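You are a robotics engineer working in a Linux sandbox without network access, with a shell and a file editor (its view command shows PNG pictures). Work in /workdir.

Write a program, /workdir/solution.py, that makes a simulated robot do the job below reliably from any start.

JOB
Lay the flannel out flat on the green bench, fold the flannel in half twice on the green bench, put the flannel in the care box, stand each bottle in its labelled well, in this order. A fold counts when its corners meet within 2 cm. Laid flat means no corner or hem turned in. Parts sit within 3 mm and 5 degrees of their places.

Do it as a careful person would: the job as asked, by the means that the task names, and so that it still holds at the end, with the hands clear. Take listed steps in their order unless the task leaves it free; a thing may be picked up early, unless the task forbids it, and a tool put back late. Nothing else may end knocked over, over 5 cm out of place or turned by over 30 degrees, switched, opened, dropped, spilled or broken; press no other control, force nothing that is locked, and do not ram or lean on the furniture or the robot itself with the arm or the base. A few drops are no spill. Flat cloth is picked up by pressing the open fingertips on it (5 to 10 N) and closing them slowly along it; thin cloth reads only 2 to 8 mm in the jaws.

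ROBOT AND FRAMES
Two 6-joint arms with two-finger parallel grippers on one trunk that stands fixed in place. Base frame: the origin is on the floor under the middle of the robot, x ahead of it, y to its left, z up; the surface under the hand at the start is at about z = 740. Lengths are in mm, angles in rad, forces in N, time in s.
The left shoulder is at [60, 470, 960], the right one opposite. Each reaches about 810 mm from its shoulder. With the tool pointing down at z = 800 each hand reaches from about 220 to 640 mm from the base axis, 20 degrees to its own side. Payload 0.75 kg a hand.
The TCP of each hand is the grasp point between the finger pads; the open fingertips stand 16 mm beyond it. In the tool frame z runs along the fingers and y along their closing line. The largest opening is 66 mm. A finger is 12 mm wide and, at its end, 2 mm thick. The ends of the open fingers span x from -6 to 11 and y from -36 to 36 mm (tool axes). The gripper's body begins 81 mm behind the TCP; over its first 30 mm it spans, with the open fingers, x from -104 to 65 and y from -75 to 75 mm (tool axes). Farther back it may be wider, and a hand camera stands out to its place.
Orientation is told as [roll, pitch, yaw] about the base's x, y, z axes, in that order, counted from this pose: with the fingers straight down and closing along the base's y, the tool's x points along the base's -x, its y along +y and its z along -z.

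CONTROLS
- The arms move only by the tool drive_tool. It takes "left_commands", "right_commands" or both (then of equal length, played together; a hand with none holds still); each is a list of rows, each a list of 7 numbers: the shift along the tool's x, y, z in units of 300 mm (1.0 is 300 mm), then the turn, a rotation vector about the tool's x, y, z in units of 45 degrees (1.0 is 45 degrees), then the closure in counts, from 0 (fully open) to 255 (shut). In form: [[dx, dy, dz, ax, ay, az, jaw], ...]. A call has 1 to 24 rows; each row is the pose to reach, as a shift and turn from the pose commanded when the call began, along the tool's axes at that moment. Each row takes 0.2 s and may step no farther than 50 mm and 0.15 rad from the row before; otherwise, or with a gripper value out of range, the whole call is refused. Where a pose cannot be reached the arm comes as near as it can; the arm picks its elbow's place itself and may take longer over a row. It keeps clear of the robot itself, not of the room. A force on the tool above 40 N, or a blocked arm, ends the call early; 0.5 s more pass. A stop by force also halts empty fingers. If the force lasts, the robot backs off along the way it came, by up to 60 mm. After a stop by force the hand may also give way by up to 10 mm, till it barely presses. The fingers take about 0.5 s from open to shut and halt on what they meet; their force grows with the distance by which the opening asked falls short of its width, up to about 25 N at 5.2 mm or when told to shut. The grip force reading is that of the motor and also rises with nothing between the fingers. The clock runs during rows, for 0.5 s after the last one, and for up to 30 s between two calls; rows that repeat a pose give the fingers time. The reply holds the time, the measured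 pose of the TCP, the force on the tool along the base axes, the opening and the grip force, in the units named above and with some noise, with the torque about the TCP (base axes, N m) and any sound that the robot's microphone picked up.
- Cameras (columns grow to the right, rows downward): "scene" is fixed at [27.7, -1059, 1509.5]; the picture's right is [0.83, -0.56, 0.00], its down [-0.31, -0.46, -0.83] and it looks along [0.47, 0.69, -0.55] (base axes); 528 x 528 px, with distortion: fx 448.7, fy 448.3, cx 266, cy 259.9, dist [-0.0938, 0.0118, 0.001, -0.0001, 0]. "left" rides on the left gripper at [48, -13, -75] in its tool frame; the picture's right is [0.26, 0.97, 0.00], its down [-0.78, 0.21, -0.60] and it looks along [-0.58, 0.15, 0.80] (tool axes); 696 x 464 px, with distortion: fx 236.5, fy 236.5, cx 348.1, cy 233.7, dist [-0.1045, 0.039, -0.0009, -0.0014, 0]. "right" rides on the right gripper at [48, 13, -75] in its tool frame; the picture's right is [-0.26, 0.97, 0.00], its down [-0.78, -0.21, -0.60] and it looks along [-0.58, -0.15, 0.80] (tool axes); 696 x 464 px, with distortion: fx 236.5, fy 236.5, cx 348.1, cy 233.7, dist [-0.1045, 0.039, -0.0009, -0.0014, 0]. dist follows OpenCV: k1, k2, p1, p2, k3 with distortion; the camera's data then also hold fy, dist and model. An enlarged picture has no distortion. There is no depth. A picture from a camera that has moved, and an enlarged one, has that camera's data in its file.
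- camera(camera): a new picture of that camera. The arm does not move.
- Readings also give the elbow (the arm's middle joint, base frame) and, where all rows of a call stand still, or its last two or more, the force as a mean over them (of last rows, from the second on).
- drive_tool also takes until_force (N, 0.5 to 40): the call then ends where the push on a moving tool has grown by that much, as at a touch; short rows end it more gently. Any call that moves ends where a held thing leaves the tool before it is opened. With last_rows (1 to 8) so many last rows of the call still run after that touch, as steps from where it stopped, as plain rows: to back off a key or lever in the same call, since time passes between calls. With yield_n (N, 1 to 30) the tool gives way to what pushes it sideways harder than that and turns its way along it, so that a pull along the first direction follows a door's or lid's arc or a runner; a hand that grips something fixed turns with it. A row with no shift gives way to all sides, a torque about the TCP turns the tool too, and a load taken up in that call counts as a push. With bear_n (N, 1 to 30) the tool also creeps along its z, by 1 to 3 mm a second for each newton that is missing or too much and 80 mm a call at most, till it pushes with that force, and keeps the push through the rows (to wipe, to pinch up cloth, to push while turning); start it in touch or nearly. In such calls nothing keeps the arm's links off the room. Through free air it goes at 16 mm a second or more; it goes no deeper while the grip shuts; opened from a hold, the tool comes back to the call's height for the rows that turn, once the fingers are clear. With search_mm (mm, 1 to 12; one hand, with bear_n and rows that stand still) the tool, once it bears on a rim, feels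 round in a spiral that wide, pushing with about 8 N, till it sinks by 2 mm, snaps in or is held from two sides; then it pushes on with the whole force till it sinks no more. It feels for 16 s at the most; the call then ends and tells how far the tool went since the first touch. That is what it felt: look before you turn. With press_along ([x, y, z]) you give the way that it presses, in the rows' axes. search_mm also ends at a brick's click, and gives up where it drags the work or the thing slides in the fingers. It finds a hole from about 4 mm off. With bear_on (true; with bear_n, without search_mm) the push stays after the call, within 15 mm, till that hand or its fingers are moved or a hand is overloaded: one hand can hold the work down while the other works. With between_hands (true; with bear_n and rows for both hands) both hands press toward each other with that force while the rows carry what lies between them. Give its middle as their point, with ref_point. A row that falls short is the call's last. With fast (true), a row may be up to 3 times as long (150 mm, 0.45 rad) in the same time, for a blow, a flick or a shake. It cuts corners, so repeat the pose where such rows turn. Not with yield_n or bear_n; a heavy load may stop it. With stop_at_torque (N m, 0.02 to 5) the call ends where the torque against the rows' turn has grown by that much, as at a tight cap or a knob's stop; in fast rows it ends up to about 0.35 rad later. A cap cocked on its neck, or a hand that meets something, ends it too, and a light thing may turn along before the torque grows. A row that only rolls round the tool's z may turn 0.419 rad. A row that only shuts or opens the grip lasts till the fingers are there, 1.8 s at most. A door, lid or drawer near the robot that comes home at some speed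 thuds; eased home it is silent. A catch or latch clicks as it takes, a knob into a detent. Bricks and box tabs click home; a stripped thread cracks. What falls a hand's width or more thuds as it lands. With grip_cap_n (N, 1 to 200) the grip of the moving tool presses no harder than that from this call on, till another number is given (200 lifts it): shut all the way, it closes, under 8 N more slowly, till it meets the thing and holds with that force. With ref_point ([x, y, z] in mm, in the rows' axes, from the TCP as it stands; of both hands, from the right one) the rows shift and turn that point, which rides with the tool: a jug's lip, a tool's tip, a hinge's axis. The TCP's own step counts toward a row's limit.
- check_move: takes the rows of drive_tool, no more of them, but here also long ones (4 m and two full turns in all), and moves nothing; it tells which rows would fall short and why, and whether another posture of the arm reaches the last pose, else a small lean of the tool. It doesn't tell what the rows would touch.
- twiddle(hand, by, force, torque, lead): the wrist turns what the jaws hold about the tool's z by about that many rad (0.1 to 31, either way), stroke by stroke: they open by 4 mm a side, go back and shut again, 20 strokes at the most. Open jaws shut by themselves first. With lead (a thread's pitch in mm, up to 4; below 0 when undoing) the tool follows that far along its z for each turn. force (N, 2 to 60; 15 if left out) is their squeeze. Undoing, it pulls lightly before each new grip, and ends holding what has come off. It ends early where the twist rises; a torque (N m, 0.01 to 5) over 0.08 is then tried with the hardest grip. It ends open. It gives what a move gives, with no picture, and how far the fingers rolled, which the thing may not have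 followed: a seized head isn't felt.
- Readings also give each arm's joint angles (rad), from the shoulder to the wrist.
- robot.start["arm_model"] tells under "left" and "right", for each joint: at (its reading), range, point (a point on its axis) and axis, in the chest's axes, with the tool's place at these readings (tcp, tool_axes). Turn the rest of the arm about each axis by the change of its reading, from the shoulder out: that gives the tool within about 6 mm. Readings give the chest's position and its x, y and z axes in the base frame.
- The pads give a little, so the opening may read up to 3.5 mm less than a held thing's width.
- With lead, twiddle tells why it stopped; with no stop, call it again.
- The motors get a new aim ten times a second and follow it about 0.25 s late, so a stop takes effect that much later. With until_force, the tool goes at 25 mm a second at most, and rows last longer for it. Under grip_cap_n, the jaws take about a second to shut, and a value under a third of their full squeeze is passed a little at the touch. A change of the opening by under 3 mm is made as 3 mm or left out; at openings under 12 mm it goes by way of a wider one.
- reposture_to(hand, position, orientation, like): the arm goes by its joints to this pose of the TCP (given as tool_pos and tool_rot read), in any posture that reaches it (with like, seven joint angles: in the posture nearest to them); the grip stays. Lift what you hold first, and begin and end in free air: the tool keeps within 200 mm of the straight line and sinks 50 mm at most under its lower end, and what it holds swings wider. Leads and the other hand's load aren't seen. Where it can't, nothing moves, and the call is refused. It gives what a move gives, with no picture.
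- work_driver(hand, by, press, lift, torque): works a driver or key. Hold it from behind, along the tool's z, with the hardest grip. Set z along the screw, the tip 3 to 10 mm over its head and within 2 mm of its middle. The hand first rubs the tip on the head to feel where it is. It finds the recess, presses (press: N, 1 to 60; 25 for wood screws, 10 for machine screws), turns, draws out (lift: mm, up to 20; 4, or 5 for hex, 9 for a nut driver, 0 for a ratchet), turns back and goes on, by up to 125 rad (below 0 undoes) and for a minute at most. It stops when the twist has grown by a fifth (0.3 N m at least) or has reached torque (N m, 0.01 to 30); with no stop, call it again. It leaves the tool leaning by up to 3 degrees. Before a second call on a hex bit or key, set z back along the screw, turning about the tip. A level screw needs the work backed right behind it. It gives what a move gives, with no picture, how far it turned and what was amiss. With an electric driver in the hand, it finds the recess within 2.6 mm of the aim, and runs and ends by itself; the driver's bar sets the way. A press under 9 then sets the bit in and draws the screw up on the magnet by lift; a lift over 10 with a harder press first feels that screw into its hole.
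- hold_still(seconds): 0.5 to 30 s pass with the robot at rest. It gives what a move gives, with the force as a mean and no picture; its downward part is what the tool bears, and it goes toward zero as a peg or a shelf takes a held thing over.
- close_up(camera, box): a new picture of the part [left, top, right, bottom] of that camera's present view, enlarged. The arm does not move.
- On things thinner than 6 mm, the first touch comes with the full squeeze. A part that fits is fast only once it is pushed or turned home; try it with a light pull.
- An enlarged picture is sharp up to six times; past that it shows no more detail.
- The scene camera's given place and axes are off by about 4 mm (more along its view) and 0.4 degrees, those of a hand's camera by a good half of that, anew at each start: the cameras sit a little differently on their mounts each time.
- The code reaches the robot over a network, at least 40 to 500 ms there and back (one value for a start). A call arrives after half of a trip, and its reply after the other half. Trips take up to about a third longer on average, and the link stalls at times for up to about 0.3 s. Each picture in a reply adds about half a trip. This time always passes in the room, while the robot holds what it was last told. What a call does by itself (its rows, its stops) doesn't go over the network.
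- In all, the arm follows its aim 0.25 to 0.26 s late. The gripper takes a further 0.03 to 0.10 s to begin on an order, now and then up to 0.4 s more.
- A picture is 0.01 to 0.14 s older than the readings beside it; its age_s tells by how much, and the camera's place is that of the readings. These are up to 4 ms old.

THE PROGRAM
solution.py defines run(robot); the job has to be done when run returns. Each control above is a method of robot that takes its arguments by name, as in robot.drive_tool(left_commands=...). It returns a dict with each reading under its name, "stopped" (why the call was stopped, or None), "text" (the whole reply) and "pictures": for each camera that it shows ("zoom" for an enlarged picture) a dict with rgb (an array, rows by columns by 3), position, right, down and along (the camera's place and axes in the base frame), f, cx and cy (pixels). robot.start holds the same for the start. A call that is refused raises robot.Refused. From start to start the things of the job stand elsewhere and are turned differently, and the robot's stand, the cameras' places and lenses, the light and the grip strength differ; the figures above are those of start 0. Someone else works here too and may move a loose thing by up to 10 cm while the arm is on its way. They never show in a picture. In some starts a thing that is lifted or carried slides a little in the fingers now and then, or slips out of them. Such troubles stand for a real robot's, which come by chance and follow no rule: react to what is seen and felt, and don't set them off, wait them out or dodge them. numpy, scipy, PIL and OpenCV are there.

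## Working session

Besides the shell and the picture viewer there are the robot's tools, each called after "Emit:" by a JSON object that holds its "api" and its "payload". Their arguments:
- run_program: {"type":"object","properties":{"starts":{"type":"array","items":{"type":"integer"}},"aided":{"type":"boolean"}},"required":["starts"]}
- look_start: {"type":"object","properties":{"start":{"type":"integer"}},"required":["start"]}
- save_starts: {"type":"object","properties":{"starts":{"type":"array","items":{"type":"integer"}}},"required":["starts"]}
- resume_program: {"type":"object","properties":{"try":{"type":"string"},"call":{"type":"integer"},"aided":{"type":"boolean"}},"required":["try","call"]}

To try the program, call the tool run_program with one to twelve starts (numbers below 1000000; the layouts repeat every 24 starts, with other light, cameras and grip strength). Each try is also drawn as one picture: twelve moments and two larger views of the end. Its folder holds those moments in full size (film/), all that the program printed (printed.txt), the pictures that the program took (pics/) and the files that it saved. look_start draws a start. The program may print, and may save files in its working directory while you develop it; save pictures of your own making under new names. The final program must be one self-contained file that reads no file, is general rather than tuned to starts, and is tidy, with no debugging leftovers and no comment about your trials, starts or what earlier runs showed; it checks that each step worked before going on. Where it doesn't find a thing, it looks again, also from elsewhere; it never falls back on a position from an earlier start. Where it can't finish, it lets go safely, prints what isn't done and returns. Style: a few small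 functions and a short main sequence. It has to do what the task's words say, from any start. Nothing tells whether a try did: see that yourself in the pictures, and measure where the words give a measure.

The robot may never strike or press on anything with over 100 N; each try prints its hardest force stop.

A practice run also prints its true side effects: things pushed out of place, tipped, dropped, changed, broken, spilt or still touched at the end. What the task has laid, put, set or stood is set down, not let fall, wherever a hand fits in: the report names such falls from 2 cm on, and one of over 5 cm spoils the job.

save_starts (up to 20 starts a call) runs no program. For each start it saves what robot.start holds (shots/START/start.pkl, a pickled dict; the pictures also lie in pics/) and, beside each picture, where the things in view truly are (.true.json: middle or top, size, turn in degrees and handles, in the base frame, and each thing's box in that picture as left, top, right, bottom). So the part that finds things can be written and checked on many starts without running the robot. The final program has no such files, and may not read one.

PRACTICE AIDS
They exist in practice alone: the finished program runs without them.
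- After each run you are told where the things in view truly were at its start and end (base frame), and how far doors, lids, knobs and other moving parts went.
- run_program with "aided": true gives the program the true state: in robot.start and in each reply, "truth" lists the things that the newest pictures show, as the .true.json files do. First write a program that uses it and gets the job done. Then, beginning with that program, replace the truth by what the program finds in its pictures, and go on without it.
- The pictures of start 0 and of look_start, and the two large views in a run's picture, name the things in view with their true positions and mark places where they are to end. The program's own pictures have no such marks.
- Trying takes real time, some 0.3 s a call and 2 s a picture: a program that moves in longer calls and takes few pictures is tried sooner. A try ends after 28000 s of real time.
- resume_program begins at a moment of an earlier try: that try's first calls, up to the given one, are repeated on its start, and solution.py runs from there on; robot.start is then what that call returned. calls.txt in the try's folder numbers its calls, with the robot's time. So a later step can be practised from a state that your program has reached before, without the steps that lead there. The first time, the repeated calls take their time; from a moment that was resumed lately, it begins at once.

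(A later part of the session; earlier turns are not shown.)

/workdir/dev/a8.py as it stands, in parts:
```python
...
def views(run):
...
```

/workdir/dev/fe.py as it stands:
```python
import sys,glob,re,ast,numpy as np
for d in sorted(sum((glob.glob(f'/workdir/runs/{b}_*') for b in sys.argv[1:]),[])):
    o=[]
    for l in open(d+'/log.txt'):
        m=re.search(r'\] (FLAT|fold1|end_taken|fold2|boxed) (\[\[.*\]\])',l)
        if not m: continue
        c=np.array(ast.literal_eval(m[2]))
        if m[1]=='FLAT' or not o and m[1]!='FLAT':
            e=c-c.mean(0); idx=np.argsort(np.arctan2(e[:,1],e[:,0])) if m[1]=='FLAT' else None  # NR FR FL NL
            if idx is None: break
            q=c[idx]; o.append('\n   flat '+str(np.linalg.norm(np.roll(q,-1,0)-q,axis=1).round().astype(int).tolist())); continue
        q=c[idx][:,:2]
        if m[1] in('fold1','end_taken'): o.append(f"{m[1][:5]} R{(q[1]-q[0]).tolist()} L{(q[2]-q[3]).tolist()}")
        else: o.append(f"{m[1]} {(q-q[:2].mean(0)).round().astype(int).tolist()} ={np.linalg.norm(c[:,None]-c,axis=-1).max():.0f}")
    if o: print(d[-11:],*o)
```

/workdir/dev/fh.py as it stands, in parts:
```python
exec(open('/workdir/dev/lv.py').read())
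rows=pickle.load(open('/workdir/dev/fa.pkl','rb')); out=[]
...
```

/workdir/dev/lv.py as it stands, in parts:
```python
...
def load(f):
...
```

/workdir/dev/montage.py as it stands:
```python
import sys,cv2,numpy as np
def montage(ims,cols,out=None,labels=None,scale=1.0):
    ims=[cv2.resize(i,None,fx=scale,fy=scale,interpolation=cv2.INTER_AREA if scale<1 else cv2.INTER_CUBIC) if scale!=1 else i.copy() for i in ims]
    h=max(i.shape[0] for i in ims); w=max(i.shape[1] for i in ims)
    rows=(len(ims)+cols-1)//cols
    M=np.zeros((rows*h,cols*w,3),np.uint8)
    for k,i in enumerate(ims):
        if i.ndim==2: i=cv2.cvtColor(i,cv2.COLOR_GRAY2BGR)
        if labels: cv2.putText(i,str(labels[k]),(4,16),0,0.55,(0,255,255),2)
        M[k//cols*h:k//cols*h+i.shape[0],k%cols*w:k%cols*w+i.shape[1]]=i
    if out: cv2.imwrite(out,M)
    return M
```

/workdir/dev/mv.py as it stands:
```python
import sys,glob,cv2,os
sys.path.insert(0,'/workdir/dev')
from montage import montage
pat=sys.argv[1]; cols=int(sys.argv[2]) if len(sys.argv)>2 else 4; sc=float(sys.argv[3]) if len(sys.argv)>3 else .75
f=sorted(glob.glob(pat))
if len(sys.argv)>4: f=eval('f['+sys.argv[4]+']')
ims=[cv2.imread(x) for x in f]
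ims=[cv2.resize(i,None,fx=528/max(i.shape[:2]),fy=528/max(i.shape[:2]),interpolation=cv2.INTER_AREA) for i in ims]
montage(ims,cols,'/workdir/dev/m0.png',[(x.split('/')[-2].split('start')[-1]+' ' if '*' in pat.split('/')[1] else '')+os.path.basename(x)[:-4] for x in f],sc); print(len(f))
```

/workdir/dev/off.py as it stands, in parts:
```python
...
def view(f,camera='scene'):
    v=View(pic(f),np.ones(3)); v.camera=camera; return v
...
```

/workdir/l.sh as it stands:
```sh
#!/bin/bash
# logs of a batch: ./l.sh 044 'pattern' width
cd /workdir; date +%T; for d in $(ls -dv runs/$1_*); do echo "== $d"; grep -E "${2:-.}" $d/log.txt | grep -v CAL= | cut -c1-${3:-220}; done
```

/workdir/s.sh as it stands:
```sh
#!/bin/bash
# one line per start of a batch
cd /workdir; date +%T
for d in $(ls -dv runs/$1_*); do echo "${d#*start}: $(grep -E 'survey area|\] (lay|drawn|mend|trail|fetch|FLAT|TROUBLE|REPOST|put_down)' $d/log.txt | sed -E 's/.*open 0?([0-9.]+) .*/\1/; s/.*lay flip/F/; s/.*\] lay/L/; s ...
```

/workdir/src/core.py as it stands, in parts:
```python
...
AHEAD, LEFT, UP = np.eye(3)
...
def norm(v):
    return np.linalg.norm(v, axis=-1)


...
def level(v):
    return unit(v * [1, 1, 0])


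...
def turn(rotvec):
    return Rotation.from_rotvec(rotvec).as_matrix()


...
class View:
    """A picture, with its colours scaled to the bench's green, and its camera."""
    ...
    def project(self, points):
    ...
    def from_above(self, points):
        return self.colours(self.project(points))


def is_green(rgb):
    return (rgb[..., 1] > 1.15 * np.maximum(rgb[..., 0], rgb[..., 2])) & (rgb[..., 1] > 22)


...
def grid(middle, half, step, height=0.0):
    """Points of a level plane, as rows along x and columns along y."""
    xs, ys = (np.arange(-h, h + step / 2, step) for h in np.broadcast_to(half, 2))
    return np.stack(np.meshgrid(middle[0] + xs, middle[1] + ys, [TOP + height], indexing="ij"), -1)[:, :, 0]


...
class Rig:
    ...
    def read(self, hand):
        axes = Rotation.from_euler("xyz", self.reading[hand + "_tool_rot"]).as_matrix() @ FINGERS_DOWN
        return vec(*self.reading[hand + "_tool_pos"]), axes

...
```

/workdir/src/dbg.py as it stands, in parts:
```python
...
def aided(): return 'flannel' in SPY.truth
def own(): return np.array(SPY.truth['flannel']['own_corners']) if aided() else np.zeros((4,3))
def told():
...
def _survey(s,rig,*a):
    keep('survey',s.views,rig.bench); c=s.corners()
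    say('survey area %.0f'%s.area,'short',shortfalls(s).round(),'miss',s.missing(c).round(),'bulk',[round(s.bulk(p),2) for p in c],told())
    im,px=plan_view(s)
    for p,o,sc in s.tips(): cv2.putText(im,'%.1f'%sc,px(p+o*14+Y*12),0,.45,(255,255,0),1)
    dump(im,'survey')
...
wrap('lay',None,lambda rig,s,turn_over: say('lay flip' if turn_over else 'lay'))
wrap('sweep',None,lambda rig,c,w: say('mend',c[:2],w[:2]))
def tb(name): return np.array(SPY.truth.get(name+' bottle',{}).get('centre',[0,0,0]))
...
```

```bash
cd /workdir && sed -i "s/wrap('sweep',None,lambda rig,c,w: say/wrap('sweep',None,lambda rig,c,w,*a: say/" src/dbg.py; ./s.sh 105; python3 dev/fe.py 105; ./l.sh 105 'TROUBLE|neat|corner ' 170
```

```text
02:37:45
84: .24 f .28 L .45 L .79 L .94 m m .95 .95 
85: .23 f .26 L .52 L .98 .98 
86: .23 f .23 L .46 L .96 m m .97 F .87 m .88 L ! p .86 F .72 L .87 L .86 F .83 L .98 m .99 .99 
87: .2 f .22 L .51 f t .38 L .61 L .98 m .98 F .96 m .97 L .97 m m m .98 .98 
88: .23 f .23 L .53 L .91 .9 d L .95 m m m .96 .96 d F .92 m .93 L .97 m .97 .97 
89: .22 f .25 L .43 L .97 m m .98 .98 
90: .25 f .61 L .77 L .86 .82 d L .86 .83 d L .85 .81 d L .85 L .88 m m m .88 F .65 .65 f t .37 L .97 m .97 F .78 L .87 F .83 m .84 L 
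91: .22 f .24 L .42 L .95 m .96 .96 
92: .3 L .52 L .92 L .93 m .93 F .82 L ! p t .48 L .72 L .93 m m .95 m .95 L .98 .98 
93: .23 f .26 L .5 L .65 L .83 L .71 L .51 L .83 f t .42 L .66 .66 d L .89 L .91 F .71 .71 L .95 m m .95 L ! p 
94: .25 f .27 L .49 L .97 m .97 .97 
95: .26 f .35 L .53 L .99 m .99 F .83 m .83 L .99 m .99 .99 
105_start84 
   flat [283, 310, 284, 312] fold1 R[-7, -5] L[4, -12] end_t R[-6, -4] L[3, -6] fold2 [[4, 2], [-4, -2], [-6, 2], [-6, 2]] =13
105_start85 
   flat [304, 290, 304, 289] fold1 R[-6, 0] L[8, -5] end_t R[-5, 1] L[2, -2] fold2 [[0, 0], [0, 0], [4, -10], [4, -6]] =12
105_start86 
   flat [316, 290, 313, 291] fold1 R[5, 0] L[-1, -2] end_t R[4, 1] L[1, -3] fold2 [[-2, 0], [2, 0], [-2, 2], [0, 0]] =22
105_start87 
   flat [310, 288, 310, 284] fold1 R[8, 1] L[-1, -1] end_t R[6, 1] L[4, -1] fold2 [[-2, -1], [2, 1], [-10, -8], [-2, -5]] =17
105_start88 
   flat [290, 309, 281, 310] fold1 R[6, 2] L[-5, -5] end_t R[6, 2] L[9, -15] fold2 [[-2, -1], [2, 1], [2, -8], [5, -9]] =23
105_start89 
   flat [310, 287, 310, 283] fold1 R[1, 14] L[4, -2] end_t R[1, 14] L[2, 1] fold2 [[0, -2], [0, 2], [-2, -19], [0, -4]] =21
105_start91 
   flat [304, 284, 313, 292] fold1 R[5, 0] L[3, -3] end_t R[7, 4] L[-4, -1] fold2 [[-4, 0], [4, 0], [0, -12], [0, -2]] =13
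105_start92 
   flat [283, 305, 291, 308] fold1 R[-11, -7] L[8, -8] end_t R[-11, -5] L[4, -8] fold2 [[6, 4], [-6, -4], [-4, 0], [0, 4]] =21
105_start94 
   flat [307, 285, 308, 292] fold1 R[1, 5] L[2, -9] end_t R[1, 4] L[0, -6] fold2 [[0, -2], [0, 2], [-6, -14], [-4, -12]] =17
105_start95 
   flat [311, 292, 310, 293] fold1 R[6, 3] L[0, -2] end_t R[4, 2] L[12, -12] fold2 [[-2, -2], [2, 2], [-1, -5], [-1, -3]] =12
02:37:46
== runs/105_start84
[294 t=513 r=878] neat [8.  6.7 5. ] [1.4 8.  4.6 2.1] [3, 5, 6, 10, 11, 13]
[307 t=539 r=921] corner [[351, 219, 745], [343, 214, 741], [354, 214, 750], [353, 214, 746]] open 0.27 top 765.0 [4, 5, 8, 10, 11, 14]
== runs/105_start85
[238 t=399 r=752] neat [12.8  8.3 45. ] [  4.9  12.8   2.4 -11.2] [2, 5, 9, 10, 11, 12]
[251 t=425 r=806] corner [[338, 230, 745], [342, 220, 743], [342, 218, 741], [338, 225, 747]] open 0.26 top 774.0 [3, 5, 8, 10, 11, 13]
== runs/105_start86
[214 t=357 r=634] TROUBLE stopped in row 4 (left hand): the held thing left the tool; the commanded pose is now the measured one
[435 t=773 r=1456] neat [0.8 6.3 0. ] [-0.3  0.1  0.8 -0.8] [7, 8, 10, 15, 16, 22]
[450 t=799 r=1498] corner [[355, 225, 764], [354, 225, 741], [351, 224, 746], [356, 223, 757]] open 0.26 top 764.0 [6, 7, 12, 16, 18, 23]
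== runs/105_start87
[383 t=665 r=1195] neat [ 9.4 14.9  0. ] [3.4 0.  3.  9.4] [6, 12, 14, 16, 16, 17]
[396 t=690 r=1233] corner [[344, 204, 741], [341, 217, 746], [341, 209, 746], [348, 206, 741]] open 0.28 top 762.0 [4, 8, 8, 9, 14, 14]
== runs/105_start88
[394 t=661 r=1111] neat [ 5.6 11.   0. ] [5.6 2.9 2.5 5.5] [5, 9, 9, 17, 22, 23]
[412 t=690 r=1153] corner [[353, 201, 744], [356, 203, 743], [350, 211, 756], [353, 211, 741]] open 0.26 top 760.0 [4, 9, 10, 15, 16, 16]
== runs/105_start89
[241 t=392 r=774] neat [ 6.6 11.6  0. ] [6.6 6.3 3.4 2.9] [4, 4, 6, 15, 17, 21]
[254 t=416 r=818] corner [[358, 222, 741], [358, 201, 743], [359, 205, 742], [354, 210, 742]] open 0.26 top 760.0 [4, 7, 10, 13, 17, 21]
== runs/105_start90
== runs/105_start91
[206 t=376 r=728] neat [ 4.8 13.8  0. ] [4.1 4.8 3.7 2.6] [6, 8, 8, 9, 12, 13]
[219 t=402 r=780] corner [[345, 224, 745], [342, 212, 744], [348, 213, 741], [345, 215, 747]] open 0.26 top 760.0 [5, 7, 7, 9, 12, 12]
== runs/105_start92
[263 t=410 r=812] TROUBLE stopped in row 9 (right hand): the held thing left the tool; the commanded pose is now the measured one
[440 t=729 r=1387] neat [7.4 8.9 0. ] [ 2.1  7.4  3.2 -1. ] [8, 13, 14, 17, 20, 21]
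[453 t=752 r=1427] corner [[343, 215, 741], [332, 206, 741], [339, 208, 757], [342, 213, 751]] open 0.26 top 773.0 [8, 10, 14, 16, 18, 18]
== runs/105_start93
[501 t=868 r=1674] TROUBLE stopped in row 17 (left hand): the held thing left the tool; the commanded pose is now the measured one
== runs/105_start94
[248 t=359 r=691] neat [ 6.9 10.7  0. ] [-0.6  6.9  6.2 -2.5] [3, 5, 13, 15, 15, 17]
[262 t=383 r=744] corner [[338, 226, 745], [332, 210, 746], [333, 212, 742], [336, 224, 748]] open 0.26 top 767.0 [4, 5, 14, 15, 15, 17]
== runs/105_start95
[351 t=644 r=1027] neat [2.6 8.6 0. ] [ 1.9 -1.4  2.6  2.4] [5, 6, 8, 8, 12, 12]
[364 t=671 r=1071] corner [[343, 225, 754], [344, 224, 741], [341, 221, 745], [343, 229, 747]] open 0.27 top 757.0 [6, 8, 8, 8, 10, 13]
```

```bash
cd /workdir && python3 dev/mv.py "runs/105_start90/v*survey*" 6 .5; grep -E 'survey|pair|lay|drawn|stretched' runs/105_start90/log.txt | cut -c1-210 | head -70; grep -E 'corner ' runs/101_start78/log.txt | cut -c1-50
```

```text
21
[128 t=132 r=117] survey area 20608 short [146.  70. 181. 211.] miss [24. 27. 19.  4.] bulk [0.05, 0.06, 0.16, 0.14] [[525, 290, 741], [500, 189, 743], [392, 263, 745], [475, 431, 741]] open 0.25 top 808.0
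[128 t=132 r=117] pair None
[141 t=160 r=178] survey area 55708 short [97. 66. 98.  5.] miss [ 3. 12. 13.  8.] bulk [0.06, 0.0, 0.0, 0.1] [[534, 52, 741], [454, -37, 741], [343, 237, 741], [485, 345, 741]] open 0.61 top 777.0
[141 t=160 r=178] pair [([316.0, 242.0], 'no', 'end', 0.0, 'c2'), ([436.0, -42.0], 'no', 'end', 0.2, 'c1')]
[154 t=184 r=254] lay
[160 t=192 r=277] stretched to 266 [3.0, 3.8] [11.0, -7.0, 1.7] [12.3, 12.2, 5.1]
[171 t=214 r=330] survey area 71649 short [ 53.   1. 100.   5.] miss [7. 4. 6. 8.] bulk [0.12, 0.01, 0.0, 0.03] [[565, -69, 741], [353, -88, 744], [399, 209, 741], [533, 242, 742]] open 0.77 top 762.0
[171 t=214 r=330] pair [([531.0, 239.0], 'true', 'end', 0.0, 'c3'), ([562.0, -70.0], 'true', 'end', 0.45, 'c0')]
[185 t=239 r=373] lay
[191 t=247 r=398] stretched to 251 [2.7, 2.3] [14.4, -10.1, 4.5] [14.0, 13.9, 4.9]
[202 t=270 r=465] survey area 81153 short [44.  8. 50. -3.] miss [ 7.  5.  6. 10.] bulk [0.03, 0.01, 0.03, 0.05] [[643, -105, 741], [418, -83, 741], [443, 224, 741], [660, 200, 741]] open 0.86 top 756.0
[212 t=284 r=487] survey area 75334 short [48. 31. 53. -1.] miss [ 3. 22.  4.  4.] bulk [0.13, 0.25, 0.02, 0.12] [[560, -132, 744], [351, -77, 742], [445, 221, 741], [646, 150, 741]] open 0.82 top 763.0
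[212 t=284 r=487] drawn
[212 t=284 r=487] pair [([643.0, 147.0], 'true', 'end', 0.6, 'c3'), ([561.0, -123.0], 'true', 'end', 0.4, 'c0')]
[236 t=324 r=565] lay
[241 t=333 r=584] stretched to 199 [2.3, 3.4] [14.0, -11.1, 4.3] [13.8, 14.8, 4.2]
[253 t=357 r=631] survey area 80289 short [42. 34. 34. -2.] miss [10. 10.  3. 10.] bulk [0.05, 0.05, 0.03, 0.04] [[659, -82, 741], [436, -116, 741], [420, 192, 741], [651, 195, 742]] open 0.86 top 754.0
[263 t=372 r=649] survey area 75535 short [45. 46. 42. -4.] miss [22.  2.  4.  2.] bulk [0.06, 0.25, 0.02, 0.08] [[569, -132, 741], [344, -105, 741], [426, 199, 741], [642, 136, 742]] open 0.83 top 758.0
[263 t=372 r=649] drawn
[263 t=372 r=649] pair None
[263 t=372 r=649] pair [([639.0, 134.0], 'true', 'end', 0.65, 'c3'), ([564.0, -123.0], 'true', 'end', 0.35, 'c0')]
[278 t=397 r=687] lay
[284 t=406 r=708] stretched to 204 [2.3, 1.9] [13.7, -11.1, 4.3] [13.8, 13.6, 3.8]
[296 t=430 r=763] survey area 80251 short [50. 33. 36. -5.] miss [10. 10.  7. 11.] bulk [0.07, 0.04, 0.04, 0.04] [[632, -68, 744], [421, -113, 741], [427, 196, 741], [659, 181, 741]] open 0.85 top 757.0
[305 t=444 r=784] survey area 72864 short [45. 54. 43. -0.] miss [17.  1.  6.  2.] bulk [0.12, 0.29, 0.02, 0.07] [[559, -106, 744], [350, -109, 743], [429, 194, 741], [643, 128, 741]] open 0.81 top 763.0
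[305 t=444 r=784] drawn
[305 t=444 r=784] pair [([639.0, 126.0], 'true', 'end', 0.65, 'c3'), ([567.0, -123.0], 'no', 'end', 0.4, 'c0')]
[320 t=470 r=825] lay
[325 t=478 r=840] stretched to 186 [1.9, 1.5] [14.7, -10.8, 4.4] [13.6, 14.3, 4.7]
[337 t=502 r=883] survey area 79384 short [44. 37. 36.  2.] miss [ 3. 15.  7. 15.] bulk [0.1, 0.11, 0.03, 0.07] [[634, -83, 741], [426, -121, 741], [430, 182, 741], [662, 172, 741]] open 0.85 top 757.0
[337 t=502 r=883] pair [([403.0, 188.0], 'no', 'end', 0.0, 'c2'), ([396.0, -123.0], 'no', 'end', 0.0, 'c1')]
[347 t=524 r=915] lay
[352 t=531 r=931] stretched to 248 [4.2, 1.9] [14.9, -9.1, 5.4] [14.7, 11.6, 5.7]
[363 t=553 r=975] survey area 80665 short [35.  9. 32.  9.] miss [2. 6. 7. 6.] bulk [0.17, 0.04, 0.04, 0.02] [[603, -117, 741], [356, -133, 741], [347, 165, 741], [579, 186, 741]] open 0.88 top 754.0
[383 t=594 r=1016] survey area 80240 short [28. 15. 33.  9.] miss [3. 8. 7. 6.] bulk [0.21, 0.04, 0.05, 0.02] [[607, -113, 741], [358, -134, 741], [350, 166, 741], [580, 184, 741]] open 0.88 top 754.0
[383 t=594 r=1017] pair [([319.0, 162.0], 'no', 'deep', 0.0, 'c2'), ([340.0, -141.0], 'no', 'deep', 0.45, 'c1')]
[394 t=616 r=1054] lay flip
[398 t=623 r=1072] stretched to 186 [3.8, 2.3] [14.9, -11.2, 4.5] [12.9, 13.4, 4.3]
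[408 t=641 r=1108] survey area 60966 short [65. 70. 87. 32.] miss [ 7. 10.  8.  5.] bulk [0.0, 0.3, 0.19, 0.02] [[403, -40, 752], [567, -49, 758], [631, 171, 746], [435, 213, 741]] open 0.65 top 774.0
[412 t=643 r=1111] survey area 60932 short [62. 73. 87. 32.] miss [ 8. 10.  8.  4.] bulk [0.0, 0.31, 0.2, 0.02] [[403, -40, 752], [567, -49, 758], [631, 171, 746], [435, 213, 741]] open 0.65 top 774.0
[430 t=688 r=1196] survey area 32724 short [292. -38. 129.  20.] miss [3. 9. 4. 2.] bulk [0.11, 0.18, 0.25, 0.03] [[418, -71, 770], [469, 113, 747], [543, 242, 748], [375, 210, 741]] open 0.37 top 772.0
[430 t=688 r=1197] pair [([375.0, 207.0], 'true', 'end', 0.0, 'c3'), ([438.0, -79.0], 'no', 'end', 0.0, 'c0')]
[440 t=709 r=1238] lay
[445 t=717 r=1255] stretched to 246 [2.3, 1.9] [14.6, -9.5, 3.8] [13.5, 13.5, 5.2]
[456 t=740 r=1313] survey area 92434 short [20.  0.  4.  2.] miss [ 7. 21.  4.  2.] bulk [0.01, 0.21, 0.01, 0.05] [[318, -112, 745], [585, -102, 766], [613, 200, 742], [324, 199, 741]] open 0.97 top 766.0
[460 t=741 r=1316] survey area 92408 short [20.  0.  4.  2.] miss [ 6. 21.  5.  2.] bulk [0.0, 0.19, 0.03, 0.05] [[318, -112, 745], [585, -102, 766], [613, 200, 742], [324, 199, 741]] open 0.97 top 766.0
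[460 t=741 r=1316] pair [([322.0, 195.0], 'true', 'deep', 0.0, 'c3'), ([316.0, -115.0], 'true', 'deep', 0.45, 'c0')]
[470 t=762 r=1346] lay flip
[475 t=770 r=1361] stretched to 232 [1.5, 2.3] [16.0, -9.6, 4.6] [14.6, 13.2, 5.3]
[485 t=787 r=1389] survey area 73598 short [66.  2. 79. -2.] miss [ 1. 15.  6.  5.] bulk [0.05, 0.08, 0.21, 0.0] [[600, -82, 743], [415, -72, 741], [460, 236, 741], [612, 204, 743]] open 0.78 top 763.0
[485 t=787 r=1389] pair [([430.0, 237.0], 'no', 'end', 0.0, 'c2'), ([400.0, -76.0], 'no', 'end', 0.0, 'c1')]
[502 t=822 r=1449] lay
[507 t=830 r=1466] stretched to 230 [3.4, 2.3] [12.6, -9.9, 3.3] [15.0, 13.8, 4.0]
[518 t=852 r=1512] survey area 81706 short [52.  1. 28. 26.] miss [25.  6.  5.  3.] bulk [0.1, 0.0, 0.07, 0.01] [[584, -104, 746], [362, -47, 744], [362, 221, 741], [599, 209, 745]] open 0.87 top 760.0
[518 t=852 r=1512] pair [([597.0, 206.0], 'true', 'deep', 0.35, 'c3'), ([580.0, -106.0], 'true', 'deep', 0.7, 'c0')]
[530 t=876 r=1543] lay flip
[535 t=883 r=1558] stretched to 222 [2.3, 1.9] [12.9, -7.9, 2.9] [13.8, 13.1, 4.4]
[543 t=898 r=1591] survey area 77850 short [66. 22. 77. -1.] miss [ 3. 35.  7. 22.] bulk [0.05, 0.11, 0.05, 0.03] [[381, -96, 744], [557, -44, 764], [575, 225, 747], [370, 171, 742]] open 0.83 top 768.0
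[552 t=914 r=1611] survey area 78746 short [60.  4. 75. -2.] miss [ 6. 17.  6. 23.] bulk [0.06, 0.3, 0.06, 0.03] [[387, -99, 744], [595, -77, 766], [575, 225, 746], [371, 171, 742]] open 0.84 top 768.0
[552 t=914 r=1611] pair [([574.0, 222.0], 'true', 'end', 0.1, 'c2'), ([591.0, -87.0], 'true', 'end', 0.55, 'c1')]
[563 t=936 r=1646] lay
[569 t=945 r=1667] stretched to 241 [2.3, 1.9] [15.3, -10.5, 5.2] [11.3, 11.3, 3.8]
[205 t=334 r=607] corner [7, 12, 13, 16, 21, 26]
```

View /workdir/dev/m0.png

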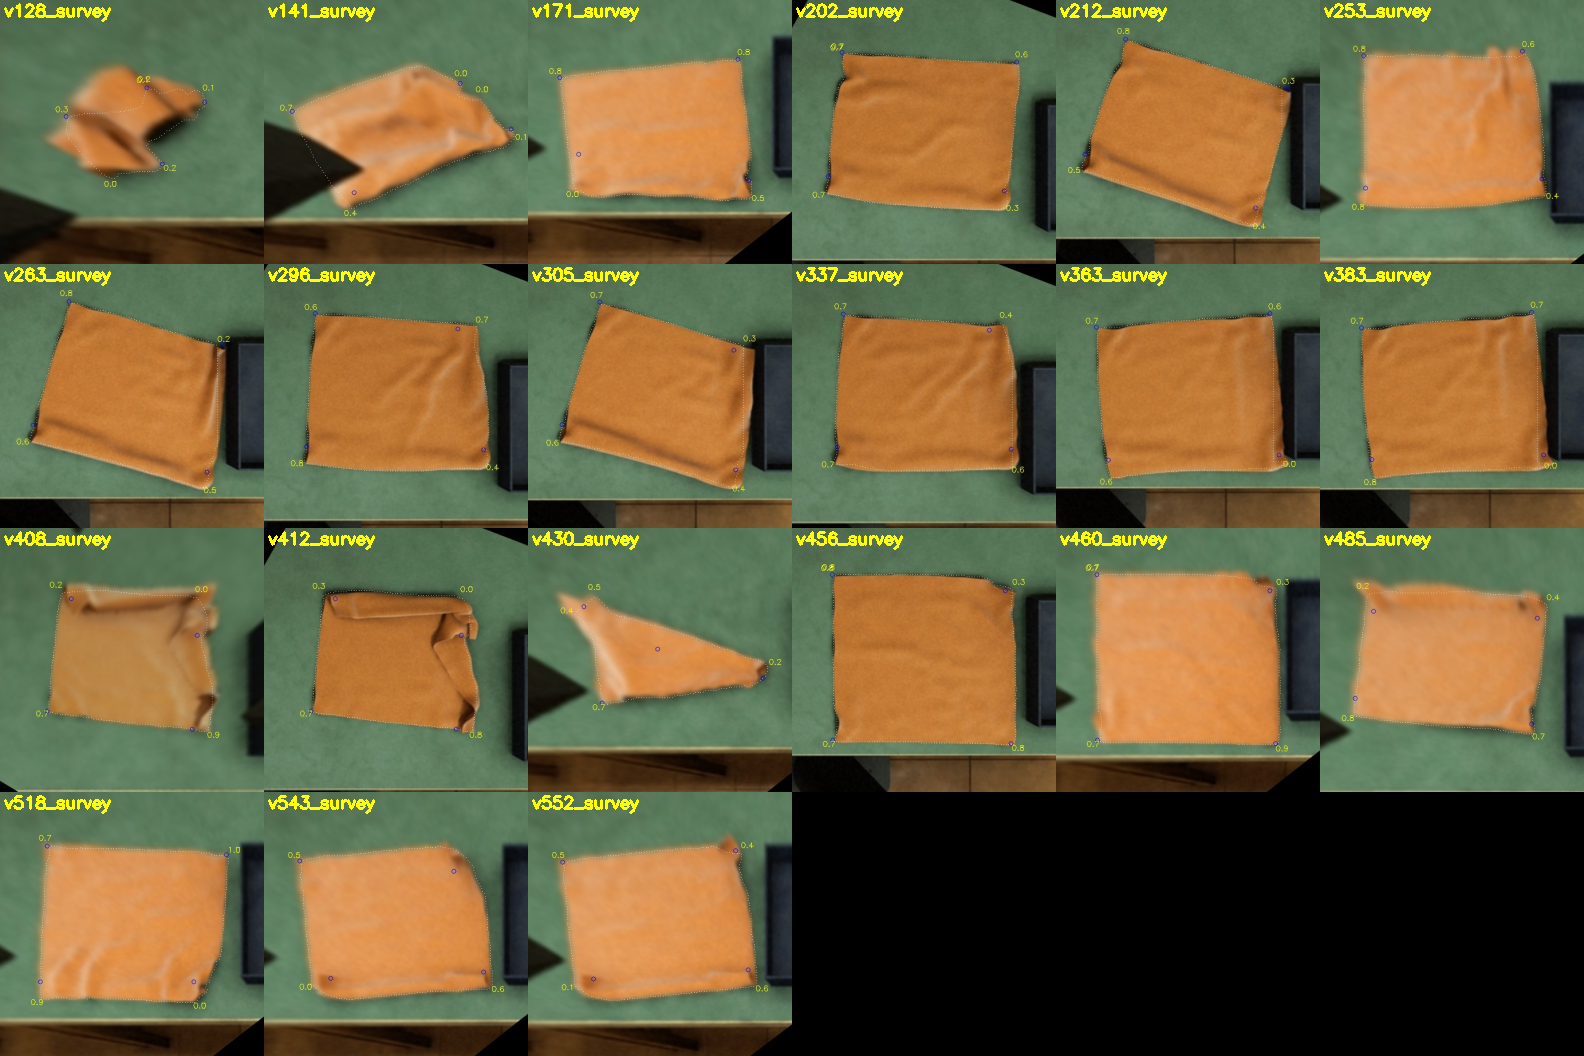

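```bash
cd /workdir && python3 - <<'E'
import sys,glob,cv2,re
sys.path.insert(0,'dev')
from montage import montage
f=[]
for s,a in ((95,3),(87,4),(88,3),(86,3),(92,2)):
    f+=sorted(glob.glob(f'runs/105_start{s}/v*_survey.jpg'))[a:]
ims=[cv2.imread(x) for x in f]
montage(ims,8,'dev/m0.png',[x[14:-11] for x in f],.44); print(len(f))
E
for s in 95 87 88; do grep -E 'survey|lay' runs/105_start$s/log.txt | sed -E 's/ t=[0-9]+ r=[0-9]+//; s/\[\[.*\]\]//; s/survey area//' | tail -n +6 | cut -c1-130; echo; done
```

```text
43
[210]  94046 short [ 8.  9.  0. -2.] miss [ 1. 17.  4.  3.] bulk [0.02, 0.01, 0.01, 0.02]  open 0.99 top 751.0
[220]  93823 short [ 5. 15.  0. -3.] miss [ 1. 17.  4.  3.] bulk [0.02, 0.0, 0.01, 0.02]  open 0.99 top 747.0
[239] lay flip
[253]  79682 short [41. 29. 43. 19.] miss [16.  7. 10.  4.] bulk [0.06, 0.05, 0.13, 0.0]  open 0.83 top 766.0
[262]  80019 short [40. 28. 43. 16.] miss [14.  7.  9.  3.] bulk [0.06, 0.05, 0.13, 0.0]  open 0.83 top 765.0
[272] lay
[289]  93931 short [ 4. 17. -8.  1.] miss [ 5.  4. 18.  2.] bulk [0.02, 0.02, 0.18, 0.02]  open 0.99 top 761.0
[298]  93634 short [ 1.  2. -0.  4.] miss [5. 3. 6. 1.] bulk [0.02, 0.02, 0.07, 0.02]  open 0.99 top 752.0

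[186] lay
[210]  57002 short [ 85.  45. 117.  21.] miss [ 3. 12.  6. 17.] bulk [0.0, 0.25, 0.27, 0.0]  open 0.61 top 773.0
[221] lay
[236]  91526 short [28. 18. -1. -0.] miss [ 1. 29.  2.  4.] bulk [0.02, 0.03, 0.04, 0.01]  open 0.98 top 754.0
[246]  91762 short [24. 16.  2.  1.] miss [ 2. 28.  2.  4.] bulk [0.01, 0.02, 0.05, 0.01]  open 0.98 top 754.0
[256] lay flip
[272]  90540 short [-4. 24.  4. 36.] miss [33.  1. 15.  3.] bulk [0.09, 0.03, 0.25, 0.0]  open 0.96 top 770.0
[284]  91656 short [ 5. 21.  4. -1.] miss [ 9.  4. 15.  2.] bulk [0.04, 0.03, 0.27, 0.0]  open 0.97 top 759.0
[294] lay
[310]  91584 short [ 5. 11.  4. 11.] miss [ 6.  2. 15.  4.] bulk [0.05, 0.01, 0.23, 0.0]  open 0.97 top 759.0
[333]  91719 short [ 2.  8.  2. 10.] miss [ 5.  3. 10.  3.] bulk [0.0, 0.0, 0.19, 0.0]  open 0.98 top 756.0

[178]  84440 short [11.  8. 63. 29.] miss [14. 14.  5. 20.] bulk [0.01, 0.16, 0.0, 0.06]  open 0.91 top 767.0
[190]  83853 short [11.  8. 57. 35.] miss [12. 14.  5. 20.] bulk [0.01, 0.15, 0.0, 0.05]  open 0.9 top 767.0
[205] lay
[222]  89003 short [10. 11. 38. 28.] miss [13. 15.  3. 28.] bulk [0.0, 0.03, 0.0, 0.06]  open 0.95 top 757.0
[237]  89793 short [ 6. 11. 35. 19.] miss [ 5. 15.  2. 28.] bulk [0.0, 0.03, 0.0, 0.05]  open 0.96 top 752.0
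[245]  89147 short [ 6. 12. 54.  0.] miss [ 7. 12.  2. 27.] bulk [0.0, 0.04, 0.0, 0.05]  open 0.96 top 752.0
[262] lay flip
[275]  84712 short [ 44. -10.  43.  55.] miss [69.  3. 17. 11.] bulk [0.0, 0.03, 0.24, 0.1]  open 0.92 top 771.0
[288]  84976 short [23.  5. 20. 73.] miss [69.  2.  7. 13.] bulk [0.0, 0.02, 0.22, 0.12]  open 0.93 top 764.0
[313] lay
[329]  90835 short [11.  4.  8. 11.] miss [13.  3.  3.  6.] bulk [0.04, 0.01, 0.09, 0.02]  open 0.97 top 752.0
[339]  91346 short [7. 4. 8. 4.] miss [4. 3. 3. 7.] bulk [0.02, 0.01, 0.09, 0.02]  open 0.97 top 751.0
```

View /workdir/dev/m0.png

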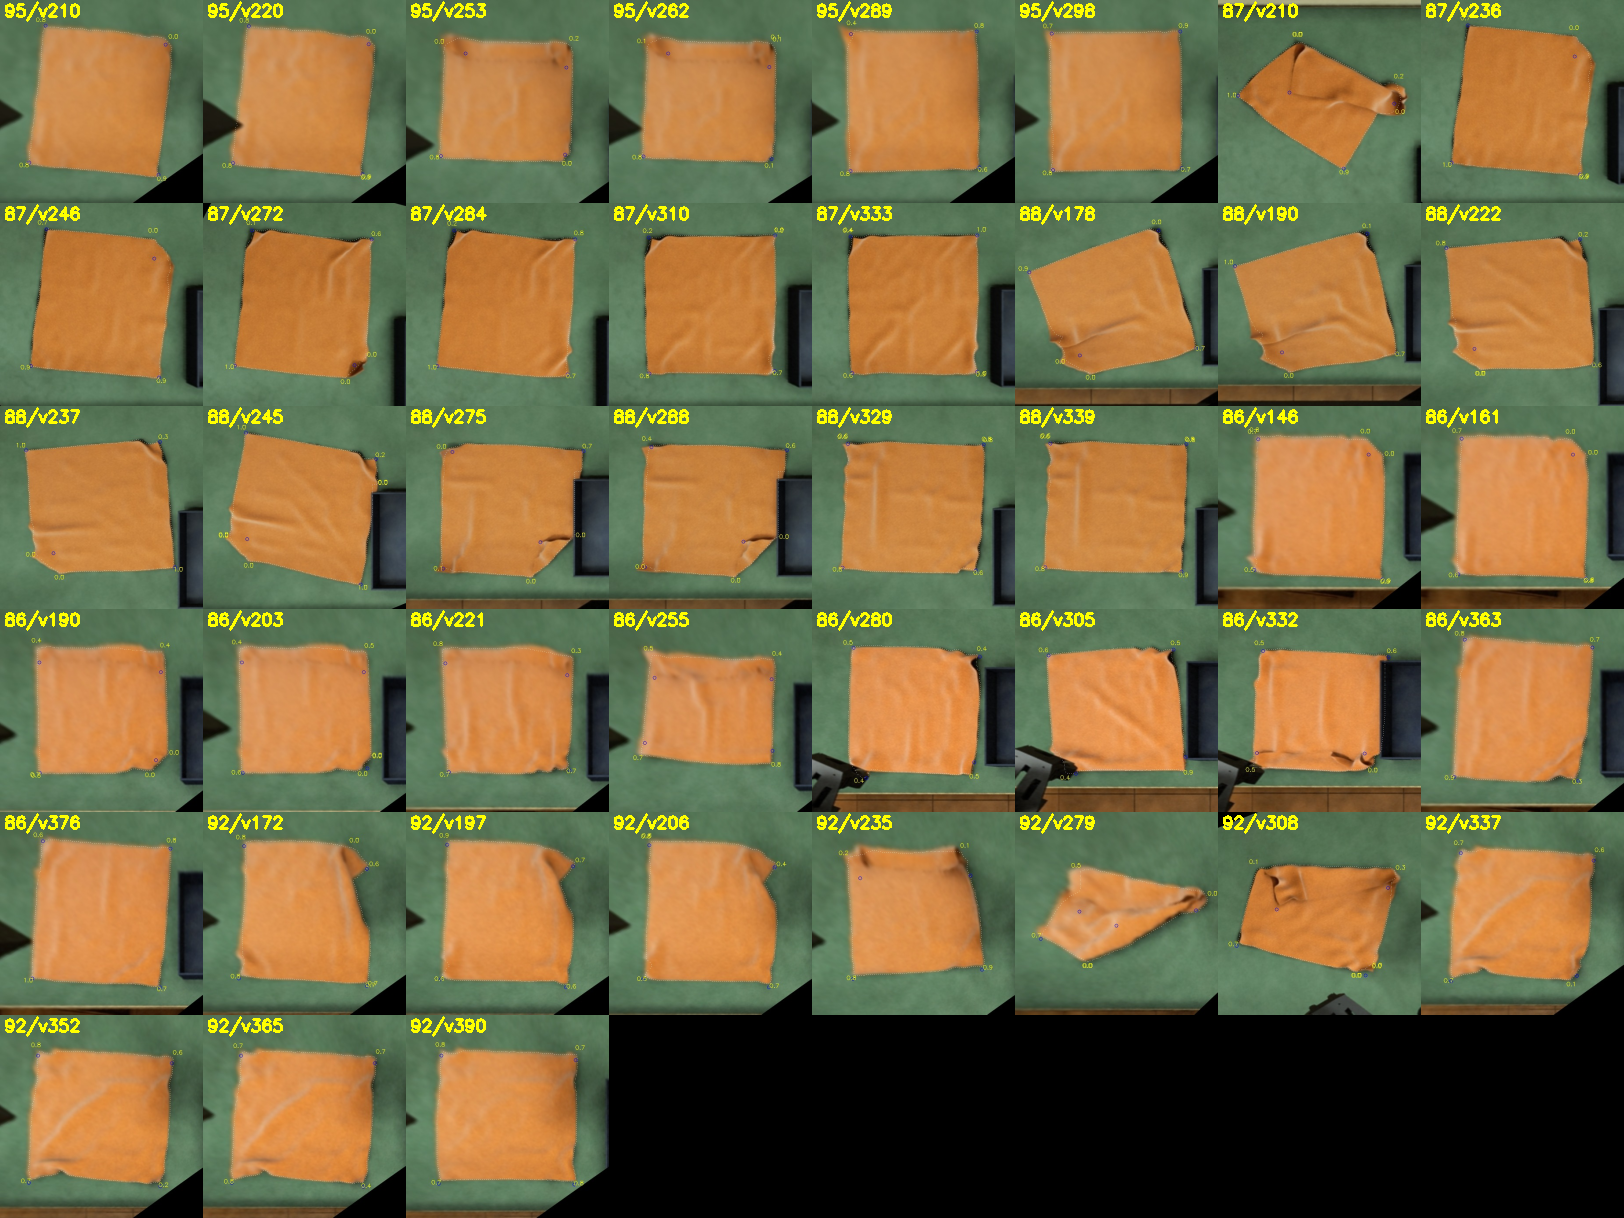

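```bash
cd /workdir && cat dev/lv.py; cat > dev/cc.py <<'E'
exec(open('dev/lv.py').read())
import sys,glob
sys.path.insert(0,'dev')
from montage import montage
ims=[];names=[]
for f in sorted(glob.glob(sys.argv[1])):
    (views,bench,p),truth=pickle.load(open(f,'rb'))
    v=View.__new__(View); v.__dict__.update(views[0]); v.rgb=v.rgb.astype(np.float32)
    c=np.array(truth['flannel']['own_corners'],float)
    u=v.project(c.mean(0)).astype(int); im=np.clip(v.rgb,0,255).astype(np.uint8).copy()
    for q in v.project(c): cv2.circle(im,tuple(q.round().astype(int)),5,(0,0,255),1)
    x,y=np.clip(u[0]-200,0,im.shape[1]-400),np.clip(u[1]-120,0,im.shape[0]-300)
    ims.append(im[y:y+300,x:x+400,::-1]); names.append(f[5:16].replace('start','')+' %.0f'%norm(c[:,None]-c).max())
montage(ims,5,'dev/m0.png',names,.8); print(v.rgb.shape,v.position,c.mean(0))
E
python3 dev/cc.py 'runs/10[15]*/k*_corner.pkl'
```

```text
# load kept surveys
import sys,pickle,glob,types,numpy as np,cv2,os
sys.path.insert(0,'/workdir/dev')
src=''.join(open(f'/workdir/src/{p}.py').read() for p in ('core','cloth','bottles','fold'))
exec(src,globals())
from montage import montage
np.set_printoptions(precision=2,suppress=True,linewidth=200,legacy='1.25')
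def load(f):
    (vs,bench),truth=pickle.load(open(f,'rb'))
    views=[]
    for d in vs:
        v=View.__new__(View); v.__dict__.update(d); v.rgb=v.rgb.astype(np.float32); v.rgb[...,0]=np.where(v.rgb[...,0]>GLARE*v.gain[0]-1,v.rgb.max(-1),v.rgb[...,0]); views.append(v)
    c=None
    try: c=eval([l for l in open(os.path.dirname(f)+'/log.txt') if 'CAL=' in l][0].split('CAL=')[1])
    except Exception: pass
    rig=types.SimpleNamespace(bench=bench,box=np.array(c['box']) if c else np.r_[bench+[-130,-264],0])
    return rig,views,truth
import json
def cal_of(run): return eval([l for l in open(run+'/log.txt') if 'CAL=' in l][0].split('CAL=')[1])
def pic(run,n):
    "a program's picture, placed"
    f=glob.glob(f'{run}/pics/{n:03d}_*.json')[0]; cam=f.split('_')[-1][:-5]; d=json.load(open(f)); d['rgb']=cv2.imread(f[:-4]+'png')[...,::-1]
    v=View(d,np.ones(3)); c=cal_of(run); ks=sorted(glob.glob(run+'/k*_survey.pkl'))
    if cam=='zoom':
        cam='scene' if norm(v.position-json.load(open(glob.glob(run+'/pics/*scene.json')[0]))['position'])<5 else 'left' if v.position[1]>-50 else 'right'
    v.camera=cam; e=np.array(c['error'][cam])
    if cam!='scene':
        k=[u for u in load(ks[0])[1] if u.camera==cam][0]; tt,ta=true_pose(k.lines,*k.tool,e)
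        R=(ta@turn(e[15:18])).T@k.axes.T; m=(k.position-tt)@ta-e[12:15]
        ax=v.axes.T@R.T; v.tool=(v.position-ax@m,ax); v.lines=joint_lines(cam,*v.tool)
    return placed(v,e)
(460, 696, 3) [246.53 292.97 908.92] [342.75 224.75 746.75]
```

View /workdir/dev/m0.png

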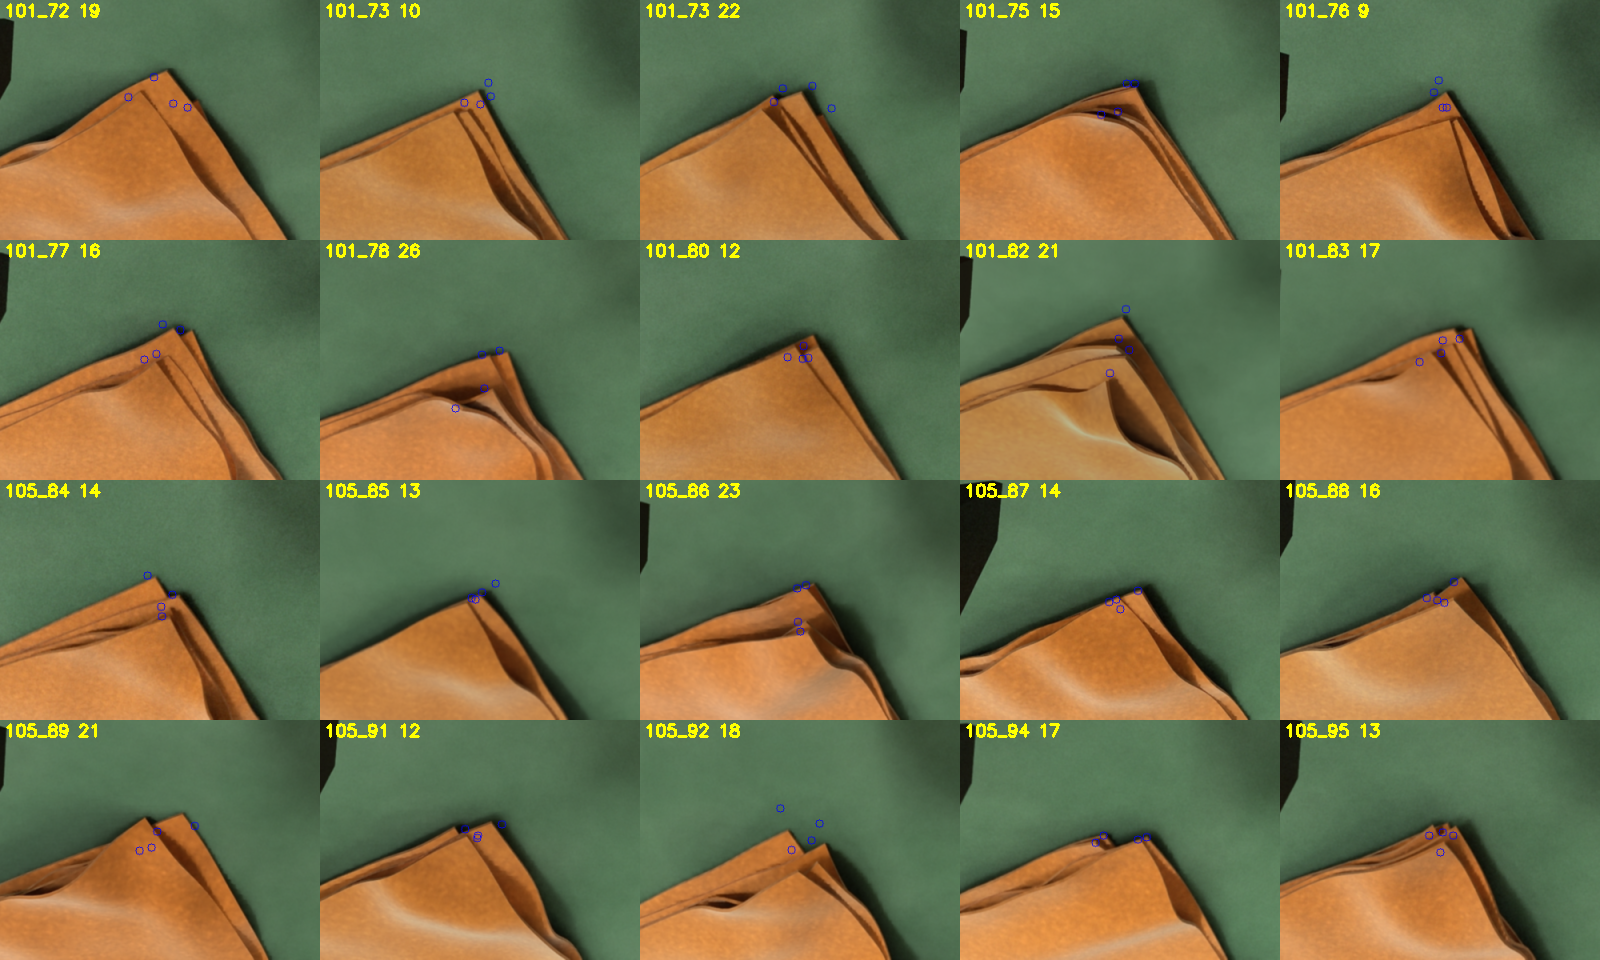

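```bash
cd /workdir && cat > dev/cd.py <<'E'
exec(open('dev/lv.py').read())
def disc(r): return cv2.getStructuringElement(cv2.MORPH_ELLIPSE,(2*r+1,2*r+1))
def spread(view,corner,outward,TH=float(sys.argv[2]),R=int(sys.argv[3])):
    points=grid(corner-15*outward,50,0.5,4); rgb=view.from_above(points)
    cloth=(~is_green(rgb)&(rgb[...,0]>rgb[...,1])&(rgb[...,0]>1.3*rgb[...,2])).astype(np.uint8)
    cloth=cv2.morphologyEx(cloth,cv2.MORPH_OPEN,disc(1))
    shade=np.log(cv2.GaussianBlur(rgb[...,:2].sum(-1),(0,0),1)+20)
    groove=cv2.morphologyEx(shade,cv2.MORPH_BLACKHAT,disc(5))
    groove=cv2.GaussianBlur(groove,(0,0),1)
    plain=cv2.morphologyEx(cloth*(groove<TH),cv2.MORPH_OPEN,disc(R),borderValue=0)
    n,lab,st,_=cv2.connectedComponentsWithStats(plain); top=points[lab==1+st[1:,4].argmax()]
    ways=np.array([turn(UP*a)@outward for a in (-.5,0,.5)])
    tip=top[(top@outward).argmax()]+0.41*(R/2+1.5)*outward
    inside=points[cloth>0]; outer=inside[(inside@ways.T).argmax(0)]
    im=np.clip(rgb,0,255).astype(np.uint8); im2=im.copy(); im2[groove>=TH]=0; im2[(lab==1+st[1:,4].argmax())]//=2
    for p,c in [(tip,(255,255,255))]+[(o,(0,0,255)) for o in outer]:
        u=((p-points[0,0])/.5)[:2].astype(int)
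        for i in (im,im2): cv2.circle(i,(u[1],u[0]),3,c,1)
    return norm((outer-tip)[:,:2]).max(),np.hstack([im,im2])
ims=[];names=[];res=[]
for f in sorted(sum((glob.glob(g) for g in sys.argv[1].split()),[])):
    (views,bench,p),truth=pickle.load(open(f,'rb'))
    v=View.__new__(View); v.__dict__.update(views[0]); v.rgb=v.rgb.astype(np.float32)
    c=np.array(truth['flannel']['own_corners'],float)
    s,im=spread(v,p,level(c.mean(0)-truth['flannel']['centre']))
    t=norm(c[:,None]-c).max(); ims.append(im[...,::-1].copy()); names.append(f[5:16].replace('start','')+f[21]+' t%.0f m%.0f'%(t,s)); res.append((round(t),round(s)))
montage(ims,4,'dev/m0.png',names,1); print(sorted(res))
E
python3 dev/cd.py 'runs/10[15]*/k*_corner.pkl' .035 9
```

```text
[(9, 54), (10, 44), (12, 52), (12, 60), (13, 51), (13, 54), (14, 46), (14, 66), (15, 43), (16, 57), (16, 60), (17, 58), (17, 68), (18, 63), (19, 50), (21, 44), (21, 54), (22, 45), (23, 61), (26, 62)]
```

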